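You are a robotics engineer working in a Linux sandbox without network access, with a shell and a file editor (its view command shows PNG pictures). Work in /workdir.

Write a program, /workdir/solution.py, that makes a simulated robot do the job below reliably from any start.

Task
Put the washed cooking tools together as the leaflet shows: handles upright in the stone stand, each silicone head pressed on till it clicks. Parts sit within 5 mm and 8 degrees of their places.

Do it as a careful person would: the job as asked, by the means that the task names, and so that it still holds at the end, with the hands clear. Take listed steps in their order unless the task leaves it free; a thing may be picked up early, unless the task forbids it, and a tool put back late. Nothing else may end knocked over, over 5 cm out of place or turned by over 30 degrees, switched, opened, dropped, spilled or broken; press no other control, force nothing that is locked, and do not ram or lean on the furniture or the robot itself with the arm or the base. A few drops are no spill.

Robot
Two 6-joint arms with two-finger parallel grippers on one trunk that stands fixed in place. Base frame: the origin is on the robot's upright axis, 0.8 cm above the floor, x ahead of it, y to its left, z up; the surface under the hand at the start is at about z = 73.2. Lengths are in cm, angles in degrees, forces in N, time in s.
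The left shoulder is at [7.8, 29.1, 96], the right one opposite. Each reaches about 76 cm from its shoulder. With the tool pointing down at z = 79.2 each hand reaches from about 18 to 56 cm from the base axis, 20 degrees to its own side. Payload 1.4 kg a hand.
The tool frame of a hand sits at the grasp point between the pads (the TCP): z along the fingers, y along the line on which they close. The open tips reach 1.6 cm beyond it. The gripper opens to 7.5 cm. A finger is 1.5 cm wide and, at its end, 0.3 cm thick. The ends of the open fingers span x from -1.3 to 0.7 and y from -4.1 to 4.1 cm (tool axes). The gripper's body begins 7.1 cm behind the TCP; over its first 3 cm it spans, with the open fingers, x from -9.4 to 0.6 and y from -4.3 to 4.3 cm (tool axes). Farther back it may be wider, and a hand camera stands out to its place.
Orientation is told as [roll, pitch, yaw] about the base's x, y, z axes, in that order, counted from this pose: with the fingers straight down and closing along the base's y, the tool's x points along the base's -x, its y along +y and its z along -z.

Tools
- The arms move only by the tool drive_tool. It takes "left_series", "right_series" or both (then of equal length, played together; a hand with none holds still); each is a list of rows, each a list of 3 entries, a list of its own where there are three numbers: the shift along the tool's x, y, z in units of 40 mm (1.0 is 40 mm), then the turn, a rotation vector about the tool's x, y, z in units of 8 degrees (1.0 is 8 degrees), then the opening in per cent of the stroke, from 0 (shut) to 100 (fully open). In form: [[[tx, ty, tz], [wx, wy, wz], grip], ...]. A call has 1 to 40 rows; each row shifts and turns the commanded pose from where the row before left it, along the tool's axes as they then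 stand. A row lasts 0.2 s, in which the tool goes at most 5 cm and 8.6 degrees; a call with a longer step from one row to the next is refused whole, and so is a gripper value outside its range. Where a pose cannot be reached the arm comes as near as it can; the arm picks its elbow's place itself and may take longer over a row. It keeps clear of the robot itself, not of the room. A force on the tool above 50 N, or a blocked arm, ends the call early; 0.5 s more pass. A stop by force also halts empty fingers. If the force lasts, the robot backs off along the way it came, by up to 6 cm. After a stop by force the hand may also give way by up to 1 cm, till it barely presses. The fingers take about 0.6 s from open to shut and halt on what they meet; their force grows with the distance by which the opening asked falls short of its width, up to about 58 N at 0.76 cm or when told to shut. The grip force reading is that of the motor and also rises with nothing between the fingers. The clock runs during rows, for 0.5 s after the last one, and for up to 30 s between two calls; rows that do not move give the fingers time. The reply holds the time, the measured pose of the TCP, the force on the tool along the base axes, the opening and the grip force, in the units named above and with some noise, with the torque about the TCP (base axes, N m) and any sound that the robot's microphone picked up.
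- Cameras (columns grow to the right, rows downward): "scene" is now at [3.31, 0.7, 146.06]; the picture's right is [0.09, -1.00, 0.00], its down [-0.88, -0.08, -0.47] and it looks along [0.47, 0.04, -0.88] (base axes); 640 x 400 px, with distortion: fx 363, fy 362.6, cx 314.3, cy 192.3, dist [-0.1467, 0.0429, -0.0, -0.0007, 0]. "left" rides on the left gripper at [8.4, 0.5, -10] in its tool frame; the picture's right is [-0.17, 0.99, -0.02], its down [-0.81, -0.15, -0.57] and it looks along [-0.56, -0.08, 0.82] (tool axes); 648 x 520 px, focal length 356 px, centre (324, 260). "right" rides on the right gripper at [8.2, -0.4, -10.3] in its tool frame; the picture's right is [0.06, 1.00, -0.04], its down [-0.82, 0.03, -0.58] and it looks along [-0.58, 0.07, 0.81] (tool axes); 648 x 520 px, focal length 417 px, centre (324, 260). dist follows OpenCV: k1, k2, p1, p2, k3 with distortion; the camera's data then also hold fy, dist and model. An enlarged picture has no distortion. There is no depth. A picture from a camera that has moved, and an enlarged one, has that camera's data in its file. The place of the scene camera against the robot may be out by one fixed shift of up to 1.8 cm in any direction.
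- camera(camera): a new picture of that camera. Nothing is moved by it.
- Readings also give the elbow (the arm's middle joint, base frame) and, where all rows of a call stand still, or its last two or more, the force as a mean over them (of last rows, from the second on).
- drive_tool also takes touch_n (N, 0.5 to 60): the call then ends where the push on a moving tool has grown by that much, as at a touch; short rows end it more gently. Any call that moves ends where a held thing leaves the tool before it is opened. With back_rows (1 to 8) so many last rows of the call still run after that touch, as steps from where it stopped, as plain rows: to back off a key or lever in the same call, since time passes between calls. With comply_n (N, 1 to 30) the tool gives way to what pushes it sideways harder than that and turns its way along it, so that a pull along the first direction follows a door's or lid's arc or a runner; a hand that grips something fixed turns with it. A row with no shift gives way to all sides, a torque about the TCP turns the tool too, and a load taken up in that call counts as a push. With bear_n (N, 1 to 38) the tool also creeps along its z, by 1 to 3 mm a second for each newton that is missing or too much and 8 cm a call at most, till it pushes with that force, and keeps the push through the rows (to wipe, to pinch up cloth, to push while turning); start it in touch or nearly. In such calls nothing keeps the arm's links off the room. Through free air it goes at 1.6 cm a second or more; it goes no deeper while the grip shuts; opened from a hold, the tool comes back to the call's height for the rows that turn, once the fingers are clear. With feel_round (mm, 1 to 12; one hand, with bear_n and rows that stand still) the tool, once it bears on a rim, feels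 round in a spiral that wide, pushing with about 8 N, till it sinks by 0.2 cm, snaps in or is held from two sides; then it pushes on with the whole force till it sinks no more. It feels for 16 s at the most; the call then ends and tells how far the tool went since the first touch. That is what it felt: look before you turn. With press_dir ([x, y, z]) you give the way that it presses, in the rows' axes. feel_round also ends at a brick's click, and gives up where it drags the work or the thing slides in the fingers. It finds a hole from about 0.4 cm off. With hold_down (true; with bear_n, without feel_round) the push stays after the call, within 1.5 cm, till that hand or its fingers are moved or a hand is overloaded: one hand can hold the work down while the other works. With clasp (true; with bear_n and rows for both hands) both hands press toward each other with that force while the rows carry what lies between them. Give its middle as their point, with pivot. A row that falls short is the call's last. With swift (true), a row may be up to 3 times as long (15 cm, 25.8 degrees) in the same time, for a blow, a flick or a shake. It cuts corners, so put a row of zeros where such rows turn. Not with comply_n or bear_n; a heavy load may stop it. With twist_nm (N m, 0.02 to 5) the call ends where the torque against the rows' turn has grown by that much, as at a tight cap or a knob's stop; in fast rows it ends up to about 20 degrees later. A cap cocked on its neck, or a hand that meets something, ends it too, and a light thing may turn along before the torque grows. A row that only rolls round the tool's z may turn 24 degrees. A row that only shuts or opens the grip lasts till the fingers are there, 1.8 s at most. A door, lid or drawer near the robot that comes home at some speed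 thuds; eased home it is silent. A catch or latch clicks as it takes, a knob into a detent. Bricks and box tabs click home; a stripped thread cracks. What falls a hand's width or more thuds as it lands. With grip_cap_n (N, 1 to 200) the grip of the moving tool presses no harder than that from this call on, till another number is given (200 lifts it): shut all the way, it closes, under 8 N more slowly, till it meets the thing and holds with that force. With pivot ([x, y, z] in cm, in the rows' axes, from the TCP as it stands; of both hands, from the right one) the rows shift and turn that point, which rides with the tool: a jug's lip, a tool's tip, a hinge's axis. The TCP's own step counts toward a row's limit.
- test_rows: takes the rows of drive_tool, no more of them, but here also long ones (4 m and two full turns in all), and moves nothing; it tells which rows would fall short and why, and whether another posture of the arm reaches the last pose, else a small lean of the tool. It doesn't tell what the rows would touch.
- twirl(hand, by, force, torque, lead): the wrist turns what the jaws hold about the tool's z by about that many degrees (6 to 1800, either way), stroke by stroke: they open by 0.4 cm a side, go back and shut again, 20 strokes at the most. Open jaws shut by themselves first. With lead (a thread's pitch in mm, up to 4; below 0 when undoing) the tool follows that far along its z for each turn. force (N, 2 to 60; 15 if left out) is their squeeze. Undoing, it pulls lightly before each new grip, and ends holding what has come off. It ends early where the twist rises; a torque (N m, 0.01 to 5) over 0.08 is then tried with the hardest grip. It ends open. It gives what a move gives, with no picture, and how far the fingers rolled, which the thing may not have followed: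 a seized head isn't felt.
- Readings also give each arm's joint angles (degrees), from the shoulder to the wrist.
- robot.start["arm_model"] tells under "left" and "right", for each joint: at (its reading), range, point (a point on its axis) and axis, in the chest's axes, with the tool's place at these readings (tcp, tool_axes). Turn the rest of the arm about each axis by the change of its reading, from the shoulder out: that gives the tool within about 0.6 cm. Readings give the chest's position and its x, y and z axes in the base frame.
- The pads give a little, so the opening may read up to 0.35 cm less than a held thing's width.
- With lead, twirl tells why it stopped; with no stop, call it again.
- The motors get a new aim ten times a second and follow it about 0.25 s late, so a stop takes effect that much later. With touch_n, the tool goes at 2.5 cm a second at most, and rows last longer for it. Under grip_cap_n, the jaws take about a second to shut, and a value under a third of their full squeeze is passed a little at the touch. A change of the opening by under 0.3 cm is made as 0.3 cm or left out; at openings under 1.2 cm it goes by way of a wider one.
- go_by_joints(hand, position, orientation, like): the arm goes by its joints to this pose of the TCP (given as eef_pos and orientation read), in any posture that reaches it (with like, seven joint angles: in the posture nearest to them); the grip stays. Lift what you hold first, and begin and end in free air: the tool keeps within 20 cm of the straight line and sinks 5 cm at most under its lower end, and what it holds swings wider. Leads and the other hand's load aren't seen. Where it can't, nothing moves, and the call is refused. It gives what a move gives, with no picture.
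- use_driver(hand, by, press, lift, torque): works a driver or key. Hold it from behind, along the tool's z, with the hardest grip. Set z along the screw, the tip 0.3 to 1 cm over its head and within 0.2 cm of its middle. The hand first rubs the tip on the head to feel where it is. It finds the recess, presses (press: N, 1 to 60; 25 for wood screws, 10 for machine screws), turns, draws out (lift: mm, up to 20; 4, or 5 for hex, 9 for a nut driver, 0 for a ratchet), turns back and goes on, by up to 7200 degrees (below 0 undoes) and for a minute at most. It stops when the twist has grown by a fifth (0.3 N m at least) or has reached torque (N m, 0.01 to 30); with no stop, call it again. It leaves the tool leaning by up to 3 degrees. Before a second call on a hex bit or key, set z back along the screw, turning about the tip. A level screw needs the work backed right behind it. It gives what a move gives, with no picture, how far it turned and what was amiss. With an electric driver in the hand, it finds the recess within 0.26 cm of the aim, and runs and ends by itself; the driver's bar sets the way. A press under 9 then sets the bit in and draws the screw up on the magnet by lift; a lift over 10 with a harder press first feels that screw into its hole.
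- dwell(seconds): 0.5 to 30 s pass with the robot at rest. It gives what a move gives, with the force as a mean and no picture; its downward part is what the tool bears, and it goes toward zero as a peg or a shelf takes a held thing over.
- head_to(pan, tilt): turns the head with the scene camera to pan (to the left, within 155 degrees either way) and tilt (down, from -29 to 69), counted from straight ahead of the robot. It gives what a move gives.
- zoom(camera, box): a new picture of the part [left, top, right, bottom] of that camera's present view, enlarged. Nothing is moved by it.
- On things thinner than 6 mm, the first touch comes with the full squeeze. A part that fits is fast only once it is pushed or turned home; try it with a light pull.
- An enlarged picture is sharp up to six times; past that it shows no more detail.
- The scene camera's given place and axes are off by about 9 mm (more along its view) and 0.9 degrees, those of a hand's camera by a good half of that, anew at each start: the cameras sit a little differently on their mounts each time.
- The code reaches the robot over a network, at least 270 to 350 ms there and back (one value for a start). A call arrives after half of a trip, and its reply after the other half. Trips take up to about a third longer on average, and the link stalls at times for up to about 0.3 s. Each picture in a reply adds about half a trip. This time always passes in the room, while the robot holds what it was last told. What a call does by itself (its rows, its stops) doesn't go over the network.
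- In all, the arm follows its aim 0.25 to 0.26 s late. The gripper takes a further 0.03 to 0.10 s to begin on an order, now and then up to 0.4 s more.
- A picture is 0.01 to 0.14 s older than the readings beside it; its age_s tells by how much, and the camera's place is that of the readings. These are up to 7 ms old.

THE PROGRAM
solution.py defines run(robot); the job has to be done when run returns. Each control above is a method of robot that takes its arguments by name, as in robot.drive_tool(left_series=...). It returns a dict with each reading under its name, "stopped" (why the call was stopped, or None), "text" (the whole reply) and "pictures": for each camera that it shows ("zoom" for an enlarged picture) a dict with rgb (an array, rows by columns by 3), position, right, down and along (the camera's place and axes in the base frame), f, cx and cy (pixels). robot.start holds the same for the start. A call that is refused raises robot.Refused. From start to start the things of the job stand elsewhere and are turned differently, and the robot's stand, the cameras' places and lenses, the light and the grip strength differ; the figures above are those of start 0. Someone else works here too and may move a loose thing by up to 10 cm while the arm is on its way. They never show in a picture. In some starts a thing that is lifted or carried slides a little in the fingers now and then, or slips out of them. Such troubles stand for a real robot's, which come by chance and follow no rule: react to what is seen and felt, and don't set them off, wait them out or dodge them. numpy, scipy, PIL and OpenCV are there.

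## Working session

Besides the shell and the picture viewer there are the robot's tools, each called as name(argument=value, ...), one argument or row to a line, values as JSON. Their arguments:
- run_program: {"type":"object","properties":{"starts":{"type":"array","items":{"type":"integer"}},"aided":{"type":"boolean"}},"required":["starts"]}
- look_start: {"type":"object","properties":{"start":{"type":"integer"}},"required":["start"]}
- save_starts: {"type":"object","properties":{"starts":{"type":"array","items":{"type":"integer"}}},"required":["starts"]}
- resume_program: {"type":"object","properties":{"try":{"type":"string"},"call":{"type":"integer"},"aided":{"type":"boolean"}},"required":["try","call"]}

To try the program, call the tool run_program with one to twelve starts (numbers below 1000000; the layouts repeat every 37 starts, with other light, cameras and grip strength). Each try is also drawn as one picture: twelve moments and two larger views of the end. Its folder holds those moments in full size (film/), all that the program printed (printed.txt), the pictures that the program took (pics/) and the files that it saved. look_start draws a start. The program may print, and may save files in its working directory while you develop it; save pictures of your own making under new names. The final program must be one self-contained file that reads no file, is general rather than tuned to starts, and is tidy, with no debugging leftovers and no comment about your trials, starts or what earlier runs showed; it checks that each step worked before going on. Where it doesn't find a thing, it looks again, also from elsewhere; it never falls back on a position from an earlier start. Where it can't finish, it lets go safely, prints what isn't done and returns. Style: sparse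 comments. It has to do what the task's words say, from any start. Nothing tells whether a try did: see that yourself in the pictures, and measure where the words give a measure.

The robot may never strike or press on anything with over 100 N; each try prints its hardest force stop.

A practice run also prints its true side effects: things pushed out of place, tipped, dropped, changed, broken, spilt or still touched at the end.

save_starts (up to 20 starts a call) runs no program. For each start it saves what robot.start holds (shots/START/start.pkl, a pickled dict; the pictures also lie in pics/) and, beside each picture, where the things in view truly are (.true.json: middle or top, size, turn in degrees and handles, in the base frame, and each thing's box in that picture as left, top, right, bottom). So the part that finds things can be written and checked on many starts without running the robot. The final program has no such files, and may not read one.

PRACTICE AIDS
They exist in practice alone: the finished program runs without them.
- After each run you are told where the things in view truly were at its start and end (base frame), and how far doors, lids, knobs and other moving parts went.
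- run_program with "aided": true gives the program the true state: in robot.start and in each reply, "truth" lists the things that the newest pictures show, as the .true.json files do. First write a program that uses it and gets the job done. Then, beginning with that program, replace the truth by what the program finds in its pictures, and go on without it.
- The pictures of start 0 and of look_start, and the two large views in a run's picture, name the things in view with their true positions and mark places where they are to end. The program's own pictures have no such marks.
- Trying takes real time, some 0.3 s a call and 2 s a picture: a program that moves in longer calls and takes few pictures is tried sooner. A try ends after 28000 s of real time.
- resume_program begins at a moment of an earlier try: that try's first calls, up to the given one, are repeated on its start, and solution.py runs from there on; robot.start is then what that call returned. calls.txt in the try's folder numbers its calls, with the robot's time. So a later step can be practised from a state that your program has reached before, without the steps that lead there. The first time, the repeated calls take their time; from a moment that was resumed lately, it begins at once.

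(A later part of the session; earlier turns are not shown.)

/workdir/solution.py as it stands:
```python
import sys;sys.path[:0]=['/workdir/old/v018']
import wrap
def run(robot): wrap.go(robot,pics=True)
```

```bash
cd /workdir && cat src/world.py src/find.py
```

```text
from view import *

# ---- What is known: one Kalman filter over the robot's errors and the things' poses ----

SLACK = np.diag([0.1, 0.1, 0.1, 0.25, 0.25, 0.25]) ** 2
LINK_SHARES = np.vstack([np.linspace(np.eye(7)[a], np.eye(7)[b], n) for a, b, n in ((1, 2, 5), (3, 4, 7), (5, 6, 3))])
LINK_RADII = np.array([5, 4.5, 4.5, 4.5, 5.5, 5, 4.2, 3.8, 3.8, 3.8, 3.8, 4.4, 3.6, 3.6, 3.6])[:, None]


class World:
    def __init__(self, start):
        self.value, self.index, self.P = {}, {}, np.zeros((0, 0))
        self.holder, self.joints, self.opening, self.gripped = {}, {}, {}, {}
        self.cast = {camera: np.zeros(2) for camera in ("scene", *SIDE)}
        self.assume("scale", np.ones(1), np.diag([0.05]) ** 2)
        self.assume("scene", np.eye(4), spread([1.2, 1.2, 1.8], 0.8))
        for hand in SIDE:
            mount = inv(read_pose(start, hand)) @ camera_pose(start["pictures"][hand])
            self.assume((hand, "eye"), mount, spread(0.4, 0.35))
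            self.assume((hand, "offset"), np.zeros(6), np.diag([0.7, 0.7, 0.7, 2.3, 2.3, 2.8]) ** 2)
            self.assume((hand, "base"), np.zeros(3), np.eye(3))
            self.assume((hand, "sag"), np.array([0.035, 0.08]), np.diag([0.04, 0.25]) ** 2)
            self.assume((hand, "slack"), np.zeros(6), SLACK)
            self.joints[hand], self.opening[hand] = ik(hand, read_pose(start, hand)), start[hand + "_gripper_width"]

    def assume(self, key, value, covariance):
        if key not in self.index:
            self.index[key] = slice(len(self.P), len(self.P) + len(covariance))
            self.P = block_diag(self.P, covariance)
        at = self.index[key]
        self.value[key], self.P[at], self.P[:, at] = value, 0.0, 0.0
        self.P[at, at] = covariance

    def put(self, name, T, cm, degrees, holder=None, pivot=np.eye(4)):
        """Takes a thing to be at a pose on its holder, give or take so much along and about the pivot's axes."""
        self.holder[name] = holder
        self.assume(name, T, spread(cm, degrees, pivot))

    def blur(self, key, covariance):
        self.P[self.index[key], self.index[key]] += covariance

    def read(self, reply):
        for hand in SIDE:
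            q, at = ik(hand, read_pose(reply, hand)), self.index[hand, "slack"]
            kept = np.exp(-norm(q - self.joints[hand]) / 60)
            self.value[hand, "slack"] = self.value[hand, "slack"] * kept
            self.P[at] *= kept
            self.P[:, at] *= kept
            self.blur((hand, "slack"), SLACK * (1 - kept ** 2))
            self.joints[hand], self.opening[hand] = q, reply[hand + "_gripper_width"]

    @property
    def scale(self):
        return self.value["scale"][0]

    @property
    def table(self):
        return self.value["stand"][2, 3] - STAND_HEIGHT * self.scale

    def size(self, shape):
        return self.scale if shape.scaled else 1.0

    def shape(self, name, view):
        """What a hand or thing looks like in a view: silicone gives in the grip."""
        if name in SIDE:
            return Fingers(view.opening[name])
        shape, hand = copy.copy(SHAPES[name]), self.holder[name]
        if name in HEADS and hand in SIDE:
            squash = np.clip(1 - (view.opening[hand] + 0.13) / (0.97 * self.gripped[hand]), 0, 1 / 3)
            shape.vertices = shape.vertices * (1 - squash * self.value[name][1, :3] ** 2)
        return shape

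    def joint_error(self, hand, q, fresh=True):
        """True less read joint angles, and how they depend on the state."""
        terms = {"offset": np.eye(6), "slack": np.eye(6) * fresh,
                 "sag": weight_torques(hand, q)[:, None] * np.repeat(np.eye(2), 3, 0)}
        J = np.zeros((6, len(self.P)))
        for key, term in terms.items():
            J[:, self.index[hand, key]] = term
        return sum(term @ self.value[hand, key] for key, term in terms.items()), J

    def frame(self, name, view=None):
        """Pose of a hand or thing, and how it depends on the state."""
        if name in SIDE:
            q = (view or self).joints[name]
            error, J = self.joint_error(name, q, norm(q - self.joints[name]) < 2)
            J = jacobian(name, q + error, -self.value[name, "base"]) @ J
            J[:3, self.index[name, "base"]] = np.eye(3)
            return shift(self.value[name, "base"]) @ fk(name, q + error), J
        if name is None:
            return np.eye(4), np.zeros((6, len(self.P)))
        return self.mounted(name, *self.frame(self.holder[name], view))

    def mounted(self, key, T, J):
        J[:, self.index[key]] = adjoint(T @ self.value[key])
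        return T @ self.value[key], J

    def eye(self, view):
        if view.camera in SIDE:
            return self.mounted((view.camera, "eye"), *self.frame(view.camera, view))
        return self.mounted("scene", view.nominal, np.zeros((6, len(self.P))))

    def place(self, name):
        return self.frame(name)[0]

    def doubt(self, name, other, point):
        """The level direction in which a point is least sure between two things, as long as the deviation."""
        J = (adjoint(shift(-point)) @ (self.frame(name)[1] - self.frame(other)[1]))[:2]
        variances, directions = np.linalg.eigh(J @ self.P @ J.T)
        return np.append(directions[:, 1], 0) * np.sqrt(variances[1])

    def hand_to(self, name, holder):
        """From now on the thing moves with that hand or thing, or with none."""
        (T, J), (base, base_J), at = self.frame(name), self.frame(holder), self.index[name]
        F = np.eye(len(self.P))
        F[at] = adjoint(inv(T)) @ (J - base_J)
        self.value[name], self.holder[name], self.P = inv(base) @ T, holder, F @ self.P @ F.T

    def forget(self, name):
        for rider in [thing for thing, holder in self.holder.items() if holder == name]:
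            self.forget(rider)
        self.holder.pop(name, None)

    def lying(self):
        return [name for name, holder in self.holder.items() if holder not in SIDE]

    def held(self, hand):
        return next((name for name, holder in self.holder.items() if holder == hand), None)

    def correct(self, step):
        for key, at in self.index.items():
            if self.value[key].ndim == 1:
                self.value[key] = self.value[key] + step[at]
                continue
            self.value[key], A = self.value[key] @ nudge(step[at]), adjoint(inv(nudge(step[at])))
            self.P[at] = A @ self.P[at]
            self.P[:, at] = self.P[:, at] @ A.T

    def gripper(self, hand, opening=None):
        return gripper_spheres(self.opening[hand] if opening is None else opening, self.value[hand, "eye"][:3, 3])

    def reach(self, hand, T):
        """Joint readings at which the tool truly has these poses, but for sag and slack."""
        return ik(hand, shift(-self.value[hand, "base"]) @ T) - self.value[hand, "offset"]

    def spheres(self, hand, q, on_tool):
        points, _, T = links(hand, q + self.value[hand, "offset"])
        centres = LINK_SHARES @ points
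        arm = np.concatenate([centres, np.broadcast_to(LINK_RADII, centres.shape[:-1] + (1,))], -1)
        return np.concatenate([arm, carry(T, on_tool)], -2) + np.append(self.value[hand, "base"], 0)

    def boxes(self, names):
        """Poses and half sizes of these things' boxes."""
        poses, halves = [np.zeros((0, 4, 4))], [np.zeros((0, 3))]
        for name in names:
            boxes = SHAPES[name].boxes * self.size(SHAPES[name])
            poses.append(self.place(name) @ shift(boxes[:, 0]))
            halves.append(boxes[:, 1])
        return np.concatenate(poses), np.concatenate(halves)


def hidden(lens, points, spheres, boxes):
    """Which points a sphere or box hides from the lens."""
    rays, centres = points - lens, spheres[:, :3] - lens
    along, lengths = rays @ centres.T, dot(rays, rays)[:, None]
    t = np.clip(along / lengths, 0, 1)
    behind = (dot(centres, centres) - 2 * t * along + t * t * lengths < (spheres[:, 3] + 0.25) ** 2).any(1)
    back, halves = inv(boxes[0]), boxes[1][:, None] + 0.08
    origin = apply(back, lens[None])
    way = apply(back, points) - origin + 1e-9
    near, far = (-np.sign(way) * halves - origin) / way, (np.sign(way) * halves - origin) / way
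    return behind | (near.max(2).clip(0) < far.min(2).clip(None, 1)).any(0)


class Sight:
    """A thing's outline in one view, as it depends on seven corrections: shift, turn and size."""

    def __init__(self, world, view, name):
        self.view, self.shape = view, world.shape(name, view)
        (self.lens, lens_J), (T, J) = world.eye(view), world.frame(name, view)
        self.M, self.size = inv(self.lens) @ T, world.size(self.shape)
        self.B = np.vstack([adjoint(inv(T)) @ (J - lens_J), np.eye(1, len(world.P)) * self.shape.scaled])
        self.noise = block_diag(spread(0.02, 0.15), (0.01 if isinstance(self.shape, Part) else 0.003) ** 2)
        if view.camera in SIDE and norm(view.joints[view.camera] - world.joints[view.camera]) >= 2:
            A = adjoint(inv(T)) @ jacobian(view.camera, view.joints[view.camera])
            self.noise[:6, :6] += A @ SLACK @ A.T
        self.spheres = np.vstack([world.spheres(hand, view.joints[hand], world.gripper(hand, view.opening[hand])[
            2 * len(FINGER_SPHERES) * (hand == name):-5 if hand == view.camera else None]) for hand in SIDE])
        self.boxes = world.boxes(thing for thing in world.holder if thing not in (name, "board", "leaflet"))
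        self.trace(np.zeros(7))

    def trace(self, d):
        M, size = self.M @ nudge(d), self.size + d[6]
        points, normals = self.shape.contour(self.view, M @ np.diag([size, size, size, 1]))
        few = thin_out(normals, min(170, len(normals) // 2))
        keep = few[~hidden(self.lens[:3, 3], apply(self.lens @ M, points[few] * size), self.spheres, self.boxes)]
        self.points, self.normals, self.at, self.whole = points[keep], normals[keep], d.copy(), len(few)
        arms = self.points @ M[:3, :3].T
        seen = arms * size + M[:3, 3]
        moves = np.concatenate([np.broadcast_to(self.M[:3, :3].T, (len(keep), 3, 3)),
                                np.cross(M[:3, :3].T, arms[:, None] * size), arms[:, None]], 1)
        self.pixels, self.zoom = self.view.project(seen), self.view.f / seen[:, 2]
        self.D = (moves[..., :2] - moves[..., 2:] * (seen[:, :2] / seen[:, 2:])[:, None]) * self.zoom[:, None, None]
        self.A = dot(self.D, self.normals[:, None])

    def sweep(self, C):
        """Coarse search over the outline's shift and its likeliest change of form; gives offsets and their grain."""
        mean = self.D.mean(0)
        root = np.linalg.cholesky(C)
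        form = np.einsum("nkc,kj->ncj", self.D - mean, root).reshape(-1, 7)
        _, sizes, modes = np.linalg.svd(form / np.sqrt(len(self.D)), full_matrices=False)
        mode = root @ modes[0]
        rest = mean.T @ (C - np.outer(mode, mode)) @ mean + np.eye(2)
        reach = min(3.5 * np.sqrt(np.linalg.eigvalsh(rest)[1]), 250)
        shrink = int(np.clip(max(reach / 30, min(sizes[1], self.zoom.mean() / 4)), 2, 8))
        maps, few, best = EdgeMaps(self.view, self.shape.colour, shrink), slice(None, None, len(self.D) // 70 + 1), []
        count = int(min(3 * sizes[0] / shrink, 8))
        for amount in np.arange(-count, count + 1) * 3 / max(count, 1):
            moved = np.einsum("nkc,k->nc", self.D, mode * amount)
            scores, shifts = maps.slide((self.pixels + moved)[few], self.normals[few], reach)
            scores = scores - 0.006 * (amount ** 2 + dot(shifts @ inv(rest), shifts))
            best.append((scores.max(), dot(moved + shifts[scores.argmax()], self.normals)))
        return max(best, key=lambda found: found[0])[1], shrink


class Fit:
    """The pose of one thing that best suits its outlines in some views."""

    def __init__(self, world, views, name, rounds=5):
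        self.world, self.quality, self.qualities, self.surprise = world, 0.0, [], 0.0
        sights = [Sight(world, view, name) for view in views]
        self.sights = [s for s in sights if len(s.points) >= 20]
        self.count = sum(len(s.points) for s in self.sights)
        self.share = self.count / (1 + sum(s.whole for s in sights))
        if not self.sights:
            return
        self.B = np.vstack([s.B for s in self.sights])
        self.S = self.B @ world.P @ self.B.T + block_diag(*[s.noise for s in self.sights])
        self.slots = [slice(7 * i, 7 * i + 7) for i in range(len(self.sights))]
        self.d, self.C = np.zeros(len(self.S)), self.S
        grains = [self.locate(s, at) for s, at in zip(self.sights, self.slots)]
        for n in range(rounds):
            self.refine([3 * grain * 0.6 ** n for grain in grains])
        self.surprise, self.gain = self.d @ inv(self.S) @ self.d, world.P @ self.B.T @ inv(self.S)
        self.quality = np.average(self.qualities, weights=[len(s.points) + 1 for s in self.sights])

    def locate(self, s, at):
        if self.d[at].any():
            s.trace(self.d[at])
        if len(s.points) < 10 or dot(s.A @ self.C[at, at], s.A).max() < 6:
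            return 2
        offsets, grain = s.sweep(self.C[at, at])
        H, g, weight = np.zeros_like(self.S), np.zeros(len(self.S)), 10 / len(offsets) / grain ** 2
        H[at, at], g[at] = weight * s.A.T @ s.A, weight * s.A.T @ offsets
        self.C = inv(inv(self.C) + H)
        self.d = self.d + self.C @ g
        return grain

    def refine(self, reaches):
        found, self.qualities = [], [0.0] * len(self.sights)
        for n, (s, at, reach) in enumerate(zip(self.sights, self.slots, reaches)):
            s.trace(self.d[at])
            if len(s.points) >= 10:
                sigma = np.hypot(0.5, 0.025 * s.zoom)
                offsets, clear = s.view.edges(s.shape.colour, s.pixels, s.normals, max(reach, 3.5 * sigma.mean(), 3))
                found.append((n, s, at, offsets + s.A @ s.at, clear, sigma, np.maximum(sigma, reach / 5)))
        for _ in range(3):
            H, g = inv(self.S), np.zeros(len(self.S))
            for n, s, at, target, clear, sigma, width in found:
                miss = target - s.A @ self.d[at]
                weights = clear / (1 + (miss / width / 3) ** 2) ** 2 / width ** 2 * min(1, 40 / len(miss))
                H[at, at] += s.A.T @ (s.A * weights[:, None])
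                g[at] += s.A.T @ (weights * target)
                s.good = ramp(clear, 0.1, 0.5) * ramp(abs(miss) / sigma, 3.5, 2)
                self.qualities[n] = s.good.mean()
            self.C = inv(H)
            self.d = self.C @ g

    def accept(self):
        P = self.world.P - self.gain @ (self.S - self.C) @ self.gain.T
        self.world.P = (P + P.T) / 2
        self.world.correct(self.gain @ self.d)
from rig import *

# ---- Finding things ----

FLAT = turn(AHEAD, 90)
# Places on the leaflet's face, in mm from its top left corner.
STEP_ICONS = [(295, 35), (397, 35), (93, 161), (195, 161)]
FINISHED_ROW = [(230, 186), (250, 189), (270, 192), (290, 198)]


def on_level(world, view, pixels, height):
    lens = world.eye(view)[0]
    rays = view.rays(pixels) @ lens[:3, :3].T
    return lens[:3, 3] + rays * (height - lens[2, 3]) / np.minimum(rays[..., 2:], -0.01)


def fair_fit(world, views, name):
    """The fit to all views, or to all but one in which the thing does not stand out."""
    fit = Fit(world, views, name)
    if len(fit.sights) < 3 or min(fit.qualities) > 0.5:
        return fit
    fewer = Fit(world, [view for view in views if view is not fit.sights[np.argmin(fit.qualities)].view], name)
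    fewer.quality -= 0.1
    return fewer if min(fewer.qualities) > 0.75 else fit


def measure(world, views, name, least=0.65, share=0.0):
    fit = fair_fit(world, views, name)
    good = fit.quality >= least and fit.share >= share
    if good:
        fit.accept()
    return good


def best_fit(world, views, name, guesses, cm, degrees, least, holder=None):
    """Tries each guess and puts the thing where it fits best, if that is good enough."""
    trial, tried = copy.deepcopy(world), []
    for guess in guesses:
        trial.put(name, guess, cm, degrees, holder)
        fit = Fit(trial, views, name)
        score = fit.quality * ramp(fit.count, -100, 60) - 0.002 * fit.surprise
        if score >= least:
            tried.append((score, guess @ nudge(fit.gain[trial.index[name]] @ fit.d)))
    if tried:
        world.put(name, max(tried, key=lambda entry: entry[0])[1], cm, degrees, holder)
    return bool(tried)


def stand_guesses(world, view):
    """Poses at which four dark spots lie evenly in a row on grey."""
    plain = cv2.morphologyEx(view.rgb, cv2.MORPH_CLOSE, np.ones((int(view.f / 22) | 1,) * 2))
    dark = (view.rgb.mean(2) < 0.6 * plain.mean(2)) & (likeness(plain, chroma(plain) / 2, "grey") > 0.5)
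    _, _, stats, centres = cv2.connectedComponentsWithStats(np.uint8(dark))
    spots = on_level(world, view, centres[1:][stats[1:, 4] > (view.f / 140) ** 2], TABLE_GUESS + STAND_HEIGHT)
    rows = []
    for a, b in itertools.combinations(spots, 2):
        if 0.82 < norm(a - b) / (3 * PITCH) < 1.18:
            miss = max(norm(spots - a - (b - a) * share).min() for share in (1 / 3, 2 / 3))
            rows.append((miss, pose(turn(UP, np.degrees(np.arctan2(*(b - a)[1::-1])) % 180 - 180), (a + b) / 2)))
    return [T for miss, T in sorted(rows, key=lambda row: row[0])[:8] if miss < 0.8]


def balance_white(world, view):
    top = np.array([[x, y, 0] for x in np.linspace(-13, 13, 14) for y in (-2.4, 2.4)]) * world.scale
    pixels = view.project(apply(inv(world.eye(view)[0]) @ world.place("stand"), top))
    world.cast[view.camera][:] = np.median(chroma(sample(view.rgb, pixels[None])[0]), 0) - [0.02, 0.05]


def scan(world, views, name, turns, places, reach):
    """Slides a thing's outline, turned in each way, about each place; gives poses, the best first."""
    shape, found = SHAPES[name], []
    size = np.diag([world.size(shape)] * 3 + [1])
    backs = [inv(world.eye(view)[0]) for view in views]
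    seen = np.array([apply(back, places) for back in backs])
    room = np.array([(view.size / 2 - abs(view.project(p) - view.size / 2)).min(1) / view.f * p[:, 2].clip(0)
                     for view, p in zip(views, seen)])
    for n, view in enumerate(views):
        mine = np.flatnonzero((room.argmax(0) == n) & (room[n] > 0))
        if not len(mine):
            continue
        maps = EdgeMaps(view, shape.colour, max(1, round(view.f / np.median(seen[n, mine, 2]) * shape.grain)))
        for i, R in itertools.product(mine, turns):
            M = backs[n] @ pose(R, places[i]) @ size
            points, normals = shape.contour(view, M)
            few = thin_out(normals, 48)
            if len(few) > 30:
                scores, shifts = maps.slide(view.project(apply(M, points[few])), normals[few], reach * view.f / M[2, 3])
                square = scores.reshape(-1, round(len(scores) ** 0.5))
                peaks = np.flatnonzero((square >= cv2.dilate(square, np.ones((9, 9)))) & (square > 0.15))
                peaks = peaks[np.argsort(-scores[peaks])[:4]]
                spots = on_level(world, view, view.project(seen[n, i]) + shifts[peaks], places[i][2])
                found += [(score, pose(R, spot)) for score, spot in zip(scores[peaks], spots)]
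    return sorted(found, key=lambda entry: -entry[0])


def grid(xs, ys, height):
    return np.array([[x, y, height] for x in xs for y in ys], float)


def distinct(found, count):
    kept = []
    for _, T in found[:400]:
        if len(kept) < count and all(cm > 1.5 or degrees > 25 for cm, degrees in (apart(T, other) for other in kept)):
            kept.append(T)
    return kept


def spot_leaflet(world, view):
    places = grid((62, 74, 86), range(-30, 31, 15), world.table + SHEET[0, 2])
    found = scan(world, [view], "leaflet", turn(UP, np.arange(-130, -49, 4)), places, 9)
    return best_fit(world, [view], "leaflet", distinct(found, 8), [1.5, 1.5, 0.1], [0.5, 0.1, 4], 0.45)


def read_leaflet(world, view):
    """The heads in the order of the steps 3 to 6, and in their order along the finished stand."""
    corners = view.project(apply(inv(world.eye(view)[0]) @ world.place("leaflet"), SHEET))
    flatten = cv2.getPerspectiveTransform(np.float32(corners), np.float32((SQUARE[:, :2] + 1) * [210, 141]))
    sheet = cv2.warpPerspective(view.rgb, flatten, (420, 282))
    cast = np.median(chroma(sheet).reshape(-1, 2), 0)
    likes = {name: cv2.blur(likeness(sheet, cast, name) * norm(chroma(sheet) - cast).clip(0, 0.6), (13, 25)) for name in HEADS}
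    return [max(itertools.permutations(HEADS), key=lambda order: sum(likes[name][y, x] for name, (x, y) in zip(order, spots)))
            for spots in (STEP_ICONS, FINISHED_ROW)]


def spot_board(world, views, near):
    places = grid(near[0] + [-6, 6], near[1] + [-6, 6], world.table + BOARD_HEIGHT * world.scale)
    found = scan(world, views[:3], "board", turn(UP, np.arange(0, 90, 3)), places, 7)
    if best_fit(world, views, "board", distinct(found, 5), [0.7, 0.7, 0.1], [0.1, 0.1, 3], 0.5):
        measure(world, views, "board", 0.5)


def spot_parts(world, views, names, xs, ys):
    """Rough poses of parts of one kind, from their outlines."""
    shape, yaws = SHAPES[names[0]], turn(UP, np.arange(0, 360, 15))
    if names[0] in HANDLES:
        found = scan(world, views, names[0], turn(UP, np.arange(0, 180, 3)) @ FLAT, grid(xs, ys, world.table + 2), 7)
    else:
        lying = np.concatenate([yaws @ FLAT, yaws @ FLAT @ turn(UP, 90)])
        found = scan(world, views, names[0], lying, grid(xs, ys, world.table + 1.6), 7)
        found += scan(world, views, names[0], yaws[:12], grid(xs, ys, world.table + 1 + shape.length / 2), 7)
    for name in names:
        taken = world.boxes(other for other in world.holder if other != "board")
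        free = [(score, T) for score, T in sorted(found, key=lambda entry: -entry[0])[:600]
                if (box_gaps(carry(T, shape.spheres[::3] * world.scale), taken) < 0).mean() < 0.3]
        guesses = [T @ pose(turn(LEFT, flip)) for T in distinct(free, 14) for flip in (0, 180)[:1 + (T[2, 2] < 0.5)]]
        best_fit(world, views, name, guesses, 0.5, [4, 4, 10], 0.45)


def pin_down(world, views, name):
    """Refines a rough pose from several sides, trying each end and each face up."""
    T = world.place(name)
    if T[2, 2] > 0.7:
        upright = pose(turn(UP, np.degrees(np.arctan2(T[1, 0], T[0, 0]))), T[:3, 3])
        guesses, degrees = upright @ pose(turn(UP, np.arange(0, 180, 30))), [1.5, 1.5, 12]
    else:
        level = pose(turn(UP, np.degrees(np.arctan2(T[0, 2], -T[1, 2]))) @ FLAT, T[:3, 3])
        rolls, degrees = ((0, 90), [4, 3, 2]) if name in HANDLES else (range(0, 180, 30), [7, 6, 12])
        guesses = [level @ pose(turn(LEFT, flip) @ turn(UP, roll)) for flip in (0, 180) for roll in rolls]
    if best_fit(world, views, name, guesses, 0.8, degrees, 0.4) and measure(world, views, name, 0.65, 0.45):
        return True
    world.forget(name)
    return False
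```

```bash
cd /workdir && cat src/kin.py src/shapes.py; cat dev/tr.sh dev/snap.sh; ls runs | tail -20
```

```text
import contextlib
import copy
import functools
import itertools

import cv2
import numpy as np
from scipy.linalg import block_diag
from scipy.spatial.transform import Rotation

# ---- Geometry and the arms' kinematics (cm, degrees) ----

SIDE = {"left": 1.0, "right": -1.0}
OTHER = {"left": "right", "right": "left"}
AHEAD, LEFT, UP = np.eye(3)
DOWN = np.diag([-1.0, 1.0, -1.0])
LIMITS = np.array([[-148, 173], [-88, 118], [14, 175], [-88, 88], [2, 178], [-118, 118]], float)
STIFFNESS = np.array([6.0, 6.0, 6.0, 0.21, 0.21, 0.21])
STROKE = 7.5


def norm(v):
    return np.linalg.norm(v, axis=-1)


def unit(v):
    return np.asarray(v, float) / np.maximum(norm(v), 1e-9)[..., None]


def dot(a, b):
    return (a * b).sum(-1)


def turn(axis, degrees):
    return Rotation.from_rotvec(unit(axis) * np.radians(degrees)[..., None]).as_matrix()


def rotvec(R):
    return Rotation.from_matrix(R[..., :3, :3]).as_rotvec()


def pose(R=np.eye(3), p=(0, 0, 0)):
    T = np.zeros(np.broadcast_shapes(np.shape(R)[:-2], np.shape(p)[:-1]) + (4, 4))
    T[..., :3, :3], T[..., :3, 3], T[..., 3, 3] = R, p, 1.0
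    return T


def shift(p):
    return pose(p=p)


def nudge(d):
    return pose(Rotation.from_rotvec(d[3:6]).as_matrix(), d[:3])


def inv(T):
    return np.linalg.inv(T)


def apply(T, points):
    origin = T[:3, 3] if T.ndim == 2 else T[..., None, :3, 3]
    return np.asarray(points, float) @ np.swapaxes(T[..., :3, :3], -1, -2) + origin


def adjoint(T):
    R = T[:3, :3]
    return np.block([[R, np.cross(T[:3, 3], R.T).T], [np.zeros((3, 3)), R]])


def apart(A, B):
    """Distance and angle between two poses."""
    D = inv(A) @ B
    return norm(D[..., :3, 3]), np.degrees(norm(rotvec(D)))


def between(A, B, shares):
    D, shares = inv(A) @ B, np.asarray(shares)[:, None]
    return A @ pose(Rotation.from_rotvec(rotvec(D) * shares).as_matrix(), D[:3, 3] * shares)


def spread(cm, degrees, frame=np.eye(4)):
    """Covariance of a pose, from deviations along and about the axes of a frame given relative to it."""
    A = adjoint(frame) * np.r_[np.ones(3) * cm, np.ones(3) * np.radians(degrees)]
    return A @ A.T


def links(hand, q):
    """Points along the arm (foot, shoulder, elbow, bend, wrist, ball, motor), the joint axes and the tool pose."""
    s, a = SIDE[hand], np.moveaxis(np.radians(q), -1, 0)[..., None]
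    out = np.cos(a[0]) * AHEAD - s * np.sin(a[0]) * LEFT
    side = np.cos(a[0]) * LEFT + s * np.sin(a[0]) * AHEAD

    def leaning(angle):
        return np.sin(angle) * out + np.cos(angle) * UP

    foot = np.array([6.0, 30.0 * s, 96.0]) + 0 * out
    shoulder = foot + 2.0 * out
    elbow = shoulder + 26.4 * leaning(a[1])
    bend = elbow + 6.0 * leaning(a[1] + a[2] - np.pi / 2)
    wrist = bend + 24.5 * leaning(a[1] + a[2])
    d, u = leaning(a[1] + a[2] + a[3]), leaning(a[1] + a[2] + a[3] - np.pi / 2)
    ball = wrist + 7.4 * d
    c, r = s * (a[4] - np.pi / 2), -s * a[5]
    z, y = np.cos(c) * d + np.sin(c) * side, np.cos(c) * side - np.sin(c) * d
    x, y = np.sin(r) * y - np.cos(r) * u, np.sin(r) * u + np.cos(r) * y
    return (np.stack([foot, shoulder, elbow, bend, wrist, ball, ball + 6.0 * u], -2),
            np.stack([0 * out - s * UP, side, side, side, s * u, -s * z], -2),
            pose(np.stack([x, y, z], -1), ball + 16.63 * z + 4.4 * x))


def fk(hand, q):
    return links(hand, q)[2]


def leeway(q):
    return np.minimum(q - LIMITS[:, 0], LIMITS[:, 1] - q).min(-1)


def ik(hand, T):
    """Joint angles for tool poses; out of reach, they lie beyond the limits."""
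    s, x, z = SIDE[hand], T[..., :3, 0], T[..., :3, 2]
    ball = T[..., :3, 3] - 16.63 * z - 4.4 * x - np.array([6.0, 30.0 * s, 96.0])
    out = unit(ball * [1, 1, 0])
    side = np.cross(UP, out)
    c, b = np.arcsin(np.clip(dot(z, side), -1, 1)), np.arctan2(-z[..., 2], dot(z, out))
    u = np.sin(b)[..., None] * out + np.cos(b)[..., None] * UP
    r = np.arctan2(dot(x, np.cross(u, z)), -dot(x, u))
    far, high, fore = dot(ball, out) - 2.0 - 7.4 * np.cos(b), ball[..., 2] + 7.4 * np.sin(b), np.hypot(24.5, 6.0)
    bend = np.arccos(np.clip((far ** 2 + high ** 2 - 26.4 ** 2 - fore ** 2) / (2 * 26.4 * fore), -1, 1))
    q2 = np.arctan2(far, high) - np.arctan2(fore * np.sin(bend), 26.4 + fore * np.cos(bend))
    q1, q3 = -s * np.arctan2(out[..., 1], out[..., 0]), bend + np.arctan2(6.0, 24.5)
    return np.degrees(np.stack([q1, q2, q3, b - q2 - q3 + np.pi / 2, np.pi / 2 + s * c, -s * r], -1))


def jacobian(hand, q, point=(0, 0, 0)):
    """Shift (cm) and turn (rad) of a point that rides on the tool, for a degree of each joint."""
    points, axes, _ = links(hand, q)
    return np.radians(np.hstack([np.cross(axes, point - points[[0, 1, 2, 4, 5, 5]]), axes])).T


def weight_torques(hand, q):
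    points, axes, T = links(hand, q)
    centres = np.array([(points[1] + points[2]) / 2, (points[3] + points[4]) / 2, points[5], points[5] + 6 * T[:3, 2]])
    carried = np.array([[1, 1, 1, 1], [1, 1, 1, 1], [0, 1, 1, 1], [0, 0, 1, 1], [0, 0, 0, 1], [0, 0, 0, 1]])
    weights = carried * [0.144, 0.096, 0.046, 0.098]
    levers = weights @ centres - weights.sum(1)[:, None] * points[[0, 1, 2, 4, 5, 5]]
    return dot(axes, np.cross(UP, levers))


def lead(hand, q, point):
    """How far the aims of the soft joints must be ahead for each newton that a point of the tool pushes down."""
    return -np.degrees(jacobian(hand, q, apply(fk(hand, q), point))[2]) / 100 / STIFFNESS


def read_pose(reply, hand):
    R = Rotation.from_euler("xyz", reply[hand + "_orientation"], degrees=True).as_matrix()
    return pose(R @ DOWN, reply[hand + "_eef_pos"])
from kin import *

# ---- Shapes of the things and of the gripper, at nominal size ----

# Cross-sections: height, width, thickness, squareness.
NECK = [[0, 2.61, 1.61, 2.8], [1.93, 2.69, 1.6, 2.9]]
PROFILES = {
    "handle": [[0, 1.35, .79, 4], [.25, 1.9, 1.19, 4], [16, 1.92, 1.21, 4], [16.01, 1.39, .53, 8],
               [18.52, 1.38, .52, 8], [18.78, 1, .23, 8]],
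    "pink": NECK + [[2.55, 3, 1.54, 3.1], [3.4, 4.29, 1.36, 2.85], [4.37, 5.41, 1.03, 2.75], [5.62, 5.76, .78, 2.8],
                    [7, 5.82, .58, 2.8], [8.39, 5.44, .44, 2.6], [9.11, 4.7, .37, 2.4], [9.57, 3.35, .25, 2.2],
                    [9.74, 2.02, .18, 2.4]],
    "green": NECK + [[2.61, 2.89, 1.59, 2.9], [3.42, 3.89, 1.39, 2.6], [4.23, 4.95, .86, 2.8], [5.01, 5.28, .69, 2.9],
                     [7.01, 5.62, .42, 4.5], [9.59, 5.82, .32, 3.2], [9.75, 5.3, .12, 4.8]],
    "yellow": NECK + [[2.79, 2.92, 1.5, 3.1], [3.93, 3.26, 1.17, 3], [5.96, 3.34, .77, 2.9], [8.58, 3.32, .49, 2.9],
                      [9.29, 2.84, .31, 3], [9.69, 1.49, .14, 2.9]],
    "blue": NECK + [[2.32, 2.8, 1.55, 3], [3.08, 3.98, 1.49, 2.8], [3.71, 4.16, 1.45, 2.8], [4.44, 4.18, 1.35, 3],
                    [4.59, 3.85, 1.16, 6.6], [8.42, 3.78, 1.08, 6.8], [8.62, 3.72, .89, 6.4]]}
HEADS = ("pink", "green", "yellow", "blue")
HANDLES = tuple(f"handle {n}" for n in range(1, 5))
PARTS = HANDLES + HEADS
TENON, HOLE_DEPTH, PITCH, STAND_HEIGHT, BOARD_HEIGHT = 2.78, 3.4, 7.2, 4.2, 1.2
SQUARE = np.array([[-1, -1, 0], [1, -1, 0], [1, 1, 0], [-1, 1, 0]], float)
CUBE = np.array(list(itertools.product((-1.0, 1.0), repeat=3)))
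# A finger's sections: z, front x, back x, inner y, outer y at the front and at the back.
FINGER = np.array([[1.33, .59, -.28, 0, .16, .16], [1.24, .69, -.47, -.03, .21, .2], [0, .78, -1.65, 0, .38, .43],
                   [-1.5, .76, -2.72, .01, .66, .69], [-3, .78, -3.86, .06, 1.27, 1.29],
                   [-4.5, .78, -5.41, .19, 1.91, 1.49]])


def beads(first, last, radius, count):
    return np.column_stack([np.linspace(first, last, count), np.full(count, radius)])


def carry(T, spheres):
    centres = apply(T, spheres[:, :3])
    return np.concatenate([centres, np.broadcast_to(spheres[:, 3:], centres.shape[:-1] + (1,))], -1)


FINGER_SPHERES = np.vstack([beads((back, r, z), (0.78 - r, r, z), r, count) for z, r, back, count in [
    (1.36, .2, -.2, 3), (1, .2, -.4, 3), (.55, .24, -.9, 4), (-.2, .28, -1.5, 4), (-1, .35, -2, 4), (-2, .5, -2.6, 4),
    (-3.1, .7, -3.3, 4), (-4.5, .95, -4.7, 4), (-6.2, 1.3, -8.1, 5)]])
BODY_SPHERES = np.vstack([beads((x, -3, -8.7), (x, 3, -8.7), 1.9, 4) for x in (-0.9, -4.4, -7.9)]
                         + [beads((-4.4, 0, -11.5), (-4.4, 0, -17), 3.3, 3)])


def gripper_spheres(opening, lens):
    """Fingers, body, and last the five of the camera on its stalk."""
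    finger = FINGER_SPHERES + [0, opening / 2, 0, 0]
    stalk = beads((1.5, 0, -12), lens + [-1, 0, -2], 1.1, 4)
    return np.vstack([finger, finger * [1, -1, 1, 1], BODY_SPHERES, stalk, np.r_[lens + [0.6, 0, -0.9], 1.9]])


class Shape:
    """Convex pieces for the silhouette, and boxes (middle, half size) for keeping clear."""

    def __init__(self, colour, vertices, pieces=None, boxes=(), scaled=True):
        self.colour, self.vertices, self.scaled = colour, np.array(vertices, float), scaled
        self.pieces = pieces or [np.arange(len(vertices))]
        self.boxes = np.array(boxes, float).reshape(-1, 2, 3)
        self.grain = max(0.22, norm(self.vertices).max() / 50)

    def contour(self, view, T):
        """Points of the shape that lie on its outline in a view, and the outline's normals there."""
        seen = apply(T, self.vertices)
        pixels = view.project(seen)
        mask = np.zeros(view.size[::-1], np.uint8)
        hulls = [piece[cv2.convexHull(np.float32(pixels[piece]), returnPoints=False).ravel()]
                 for piece in self.pieces if seen[piece, 2].min() > 2.0]
        if not hulls:
            return np.zeros((0, 3)), np.zeros((0, 2))
        for hull in hulls:
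            cv2.fillConvexPoly(mask, np.int32(np.clip(pixels[hull], -2e4, 2e4) * 16), 1, shift=4)
        a, b = np.concatenate(hulls), np.concatenate([np.append(hull[1:], hull[0]) for hull in hulls])
        length = norm(pixels[b] - pixels[a]) + 1e-9
        run = np.cumsum(length)
        at = np.arange(0.0, run[-1], max(1.5, run[-1] / 2500))
        e = np.searchsorted(run, at)
        a, b, w = a[e], b[e], ((run[e] - at) / length[e])[:, None]
        normals = (pixels[b] - pixels[a])[:, ::-1] * [1, -1] / length[e, None]
        points = self.vertices[a] * w + self.vertices[b] * (1 - w)
        probe = view.project(apply(T, points)) + 1.8 * normals
        keep = np.flatnonzero(view.shows(probe))
        keep = keep[mask[tuple(np.round(probe[keep]).astype(int).T[::-1])] == 0]
        return points[keep], normals[keep]


def ring(z, width, thickness, squareness):
    circle = np.round([np.cos(np.arange(24) * np.pi / 12), np.sin(np.arange(24) * np.pi / 12)], 9).T
    return np.insert(np.sign(circle) * abs(circle) ** (2 / squareness) * [width / 2, thickness / 2], 2, z, axis=1)


class Part(Shape):
    """A handle or head: z runs from the butt or socket to the tip, x across the width, from its middle."""

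    def __init__(self, colour):
        self.profile = np.array(PROFILES[colour], float)
        self.length = self.profile[-1, 0]
        self.profile[:, 0] -= self.length / 2
        rings = [ring(*section) for section in self.profile]
        heights = np.arange(-self.length / 2, self.length / 2, 0.3)
        self.skin = np.vstack([ring(z, *section) for z, section in zip(heights, self.section(heights).T)])
        cuts = np.array([0, 16.02, self.length] if colour == "handle" else [0, 2.4, 3.4, 5, self.length])
        boxes = []
        for low, high in zip(cuts - self.length / 2, cuts[1:] - self.length / 2):
            width, thickness = self.section(np.linspace(low, high, 12)).max(1)[:2]
            boxes.append([[0, 0, (low + high) / 2], [width / 2, thickness / 2, (high - low) / 2]])
        pieces = [np.arange(24 * i, 24 * i + 48) for i in range(len(rings) - 1)]
        super().__init__(colour, np.vstack(rings), pieces, boxes)
        heights = np.linspace(0.7 - self.length / 2, self.length / 2 - 0.4, int(self.length / 1.25))
        self.spheres = np.vstack([beads((t / 2 - w / 2, 0, z), (w / 2 - t / 2, 0, z), max(t / 2, 0.35), 2 + int(w / 3))
                                  for z, (w, t, _) in zip(heights, self.section(heights).T)])

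    def section(self, z):
        return np.array([np.interp(z, self.profile[:, 0], column) for column in self.profile.T[1:]])


class Stand(Shape):
    """The stone stand, from the middle of its top; the dark of its holes counts as outline."""

    def __init__(self):
        half = np.array([15, 4, STAND_HEIGHT / 2])
        rounding = 0.3 * unit((CUBE[1:] + 1) / 2)
        corners = [corner * (half - 0.3 + rounding) - half * UP for corner in CUBE]
        super().__init__("grey", np.vstack(corners), boxes=[[-half * UP, half]])
        self.holes = np.outer(np.arange(4) - 1.5, AHEAD) * PITCH

    def contour(self, view, T):
        found = [[rows[::len(rows) // 200 + 1] for rows in super().contour(view, T)]]
        for hole in self.holes:
            rims = [hole + SQUARE * [1.157, 0.806, 0], hole + SQUARE * [0.977, 0.626, 0] - 0.29 * UP]
            drawn = [np.float32(view.project(apply(T, rim))) for rim in rims]
            for rim, own, other in zip(rims, drawn, drawn[::-1]):
                points = np.vstack([rim * w + np.roll(rim, 1, 0) * (1 - w) for w in np.linspace(0.25, 0.75, 9)])
                normals = unit((own - np.roll(own, 1, 0))[:, ::-1] * [1, -1])
                normals = np.tile(normals * np.sign(dot(normals, own.mean(0) - own))[:, None], (9, 1))
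                pixels = view.project(apply(T, points))
                keep = view.shows(pixels) & [cv2.pointPolygonTest(other, tuple(p), False) >= 0 for p in pixels]
                found.append((points[keep], normals[keep]))
        return tuple(np.vstack(column) for column in zip(*found))


class Fingers(Shape):
    def __init__(self, opening):
        rings = [[(front, side * (opening / 2 + inner), z), (back, side * (opening / 2 + inner), z),
                  (back, side * (opening / 2 + rear), z), (front, side * (opening / 2 + fore), z)]
                 for side in (-1, 1) for z, front, back, inner, fore, rear in FINGER]
        pieces = [np.arange(4 * i, 4 * i + 8) for i in range(len(rings) - 1) if i != len(FINGER) - 1]
        super().__init__(None, np.vstack(rings), pieces, scaled=False)

    def contour(self, view, T):
        points, normals = super().contour(view, T)
        return points[points[:, 2] > -4.3], normals[points[:, 2] > -4.3]


SHEET = np.array([[-21, 6.8, 13.2], [21, 6.8, 13.2], [21, -6.8, -13.2], [-21, -6.8, -13.2]])
SHAPES = {name: Part(name.split()[0]) for name in HEADS + HANDLES}
SHAPES["stand"] = Stand()
SHAPES["leaflet"] = Shape("grey", SHEET, scaled=False, boxes=[
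    [[0, 2.9 + 1.36 * n, 5.3 * (n - 2)], [21.3, 9.7 - 1.36 * n, 2.65]] for n in range(5)])
SHAPES["board"] = Shape(None, (CUBE - UP) * [9, 9, BOARD_HEIGHT / 2], boxes=[
    [-UP * BOARD_HEIGHT / 2, [9, 9, BOARD_HEIGHT / 2]]] + [[4.5 * at + 0.8 * UP, [0.6, 0.6, 0.8]] for at in SQUARE])
#!/bin/bash
# tr.sh run from to [grep -v pattern]
awk -v a=$2 -v b=$3 '($1>=a && $1<=b)' /workdir/runs/$1/trace.txt | grep -v "${4:-zzzz}" | sed "s/{'stops so far[^}]*}//; s/  */ /g" | cut -c1-${W:-130}
#!/bin/bash
# freeze src+dev for the next run, so that edits do not disturb it and replays stay possible
d=/workdir/old/v$1; rm -rf $d; mkdir -p $d; cp /workdir/src/*.py $d/
for f in wrap harness dbg mock1 mont; do sed "s#'/workdir/src','/workdir/dev'#'$d'#" /workdir/dev/$f.py > $d/$f.py; done
printf "import sys;sys.path[:0]=['$d']\nimport wrap\ndef run(robot): wrap.go(robot,pics=True)\n" > /workdir/solution.py
016_start0
016_start1
016_start3
016_start4
017_start0
017_start1
017_start2
017_start3
017_start4
017_start5
017_start6
017_start7
018_start10
018_start11
018_start12
018_start13
018_start14
018_start4
018_start8
018_start9
```

```bash
cd /workdir && python dev/build.py && wc -l solution.py && head -20 solution.py && python -c "import solution" && cat dev/build.py dev/wrap.py
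```

```text
1928 solution.py
import contextlib
import copy
import functools
import itertools

import cv2
import numpy as np
from scipy.linalg import block_diag
from scipy.spatial.transform import Rotation

# ---- Geometry and the arms' kinematics (cm, degrees) ----

SIDE = {"left": 1.0, "right": -1.0}
OTHER = {"left": "right", "right": "left"}
AHEAD, LEFT, UP = np.eye(3)
DOWN = np.diag([-1.0, 1.0, -1.0])
LIMITS = np.array([[-148, 173], [-88, 118], [14, 175], [-88, 88], [2, 178], [-118, 118]], float)
STIFFNESS = np.array([6.0, 6.0, 6.0, 0.21, 0.21, 0.21])
STROKE = 7.5

"""Builds the single file: python dev/build.py [out]"""
import re,sys
parts=[]
for n in 'kin shapes view world space rig find route scout job'.split():
    s=open(f'/workdir/src/{n}.py').read()
    s=re.sub(r'^from \w+ import \*\n+','',s)
    s=s.replace('    def note(self, name):\n        pass\n\n','');s=re.sub(r' *self\.note\(name\)\n','',s)
    parts.append(s.strip('\n'))
open(sys.argv[1] if len(sys.argv)>1 else '/workdir/solution.py','w').write('\n\n\n'.join(parts)+'\n')
"""Dev wrapper: logs every call, traces the job, draws the fits."""
import sys,time,traceback,os
sys.path[:0]=['/workdir/src','/workdir/dev']
import numpy as np,cv2
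import job,find,world as W,rig as RG
from job import *
from harness import Logged,End
from dbg import draw,mont
from mock1 import desc
def go(robot,out='.',replay=None,upto=None,pics=False):
    R=Logged(robot,replay,upto);f=open(out+'/trace.txt','w');J=job.Job(R);w=J.world;t0=time.time()
    def log(*a): print('%4d %5.0f'%(R.n,R.time),*a,file=f,flush=True)
    F0=Fit.__init__;A0=Fit.accept
    def init(fit,world,views,name,*a):
        F0(fit,world,views,name,*a)
        if world is not w: return
        log('   fit',name,' '.join('%s%d:%.2f'%(s.view.camera[0],len(s.points),q) for s,q in zip(fit.sights,fit.qualities)),'S%.0f'%fit.surprise)
        if pics and fit.sights:
            os.makedirs(out+'/fits',exist_ok=True);cv2.imwrite(out+'/fits/%04d_%s.jpg'%(R.n,name.replace(' ','')),mont([draw(v,fit.sights,'%d %s'%(R.n,v.camera)) for v in views],min(3,len(views)),560))
    def init2(fit,world,views,name,*a): fit.name=name;init(fit,world,views,name,*a)
    def accept(fit):
        A0(fit)
        if fit.world is w and w.holder.get(fit.name) not in (None,*SIDE):
            h=fit.name if fit.name in HANDLES else w.holder[fit.name];log('   LEAN',h,np.degrees(w.value[h][:2,2]).round(1),'z %.2f'%J.offset(h)[2])
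        if fit.world is w and fit.name in ('stand','board'): log('   AT',fit.name,w.value[fit.name][:3,3],'%.1f'%np.degrees(np.arctan2(*w.value[fit.name][1::-1,0])))
    Fit.__init__=init2;Fit.accept=accept
    T0=Trouble.__init__
    Trouble.__init__=lambda s,m:(T0(s,m),log('TROUBLE',m))[0]
    def traced(cls,n):
        g=getattr(cls,n)
        def h(s,*a,**k):
            if n=='take':
                log('TAKE',a[0],a[1],desc(w,a[1],a[2]));r=g(s,*a,**k);log('GRIP width %.2f read %.2f force %.0f'%(a[2].width,w.opening[a[0]],s.rig.reply[a[0]+'_gripper_force']));return r
            if n=='check_hold':
                r=g(s,*a,**k);D=w.value[a[0]]@J.grasp.pose;log('  HOLD',D[:3,3],np.degrees(rotvec(D)).round(1));return r
            log(n.upper(),*[x for x in a if isinstance(x,(str,list,tuple))]);return g(s,*a,**k)
        setattr(cls,n,h)
    for n in ('pick','take','pass_on','enter','put_down','press','let_go','stand_up','grip_again','withdraw','survey','find_parts','find_stand','search_hand','watch','check_hold','catch_up'):
        traced(job.Job if hasattr(job.Job,n) else Scout,n)
    d0=RG.Rig.drive;known=set(R.start)
    def drive(s,hand,joints,**o):
        gp=Space(w,hand,surroundings(w)).gap(np.array(joints)) if len(joints)>9 and 'stand' in w.holder else None
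        try: return d0(s,hand,joints,**o)
        finally:
            r=s.reply;ex={k:v for k,v in r.items() if k not in known and 'allow a turn' not in k and k!='truth' and 'mean' not in k}
            log('      .',hand[0],len(joints),np.round(r[hand+'_eef_pos'],1),'lag',s.aim[hand]-w.joints[hand],'F',r[hand+'_contact_force'],'g',r[hand+'_gripper_width'],'' if gp is None else 'GAP %.1f %.1f@%d %.1f'%(gp[0],gp.min(),gp.argmin(),gp[-1]),ex or '',r['stopped'] or '')
    RG.Rig.drive=drive
    def note(s,name):
        D=inv(s.seat(name))@w.place(name);D=D@pose(turn(UP,180*(D[0,0]<0)));log('  MISS',name,s.offset(name),np.degrees(rotvec(D)).round(1),'doubt %.3f'%norm(w.doubt(name,s.base(name),apply(w.place(name),foot(w,name)))))
    job.Job.note=note
    try: J.work();J.finish()
    except End as e: log('END',e)
    except Exception: log(traceback.format_exc());print(traceback.format_exc()[-300:])
    print('calls',R.n,'pics',R.pics,'robot',R.time,'real',round(time.time()-t0),'cpu',round(time.process_time()))
    return J
if __name__=='__main__':
    d=sys.argv[1];os.makedirs('/workdir/view/rp',exist_ok=True);os.system('rm -rf /workdir/view/rp/fits')
    J=go(None,'/workdir/view/rp',f'/workdir/runs/{d}/log.pkl',int(sys.argv[2]) if len(sys.argv)>2 else None,True)
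```

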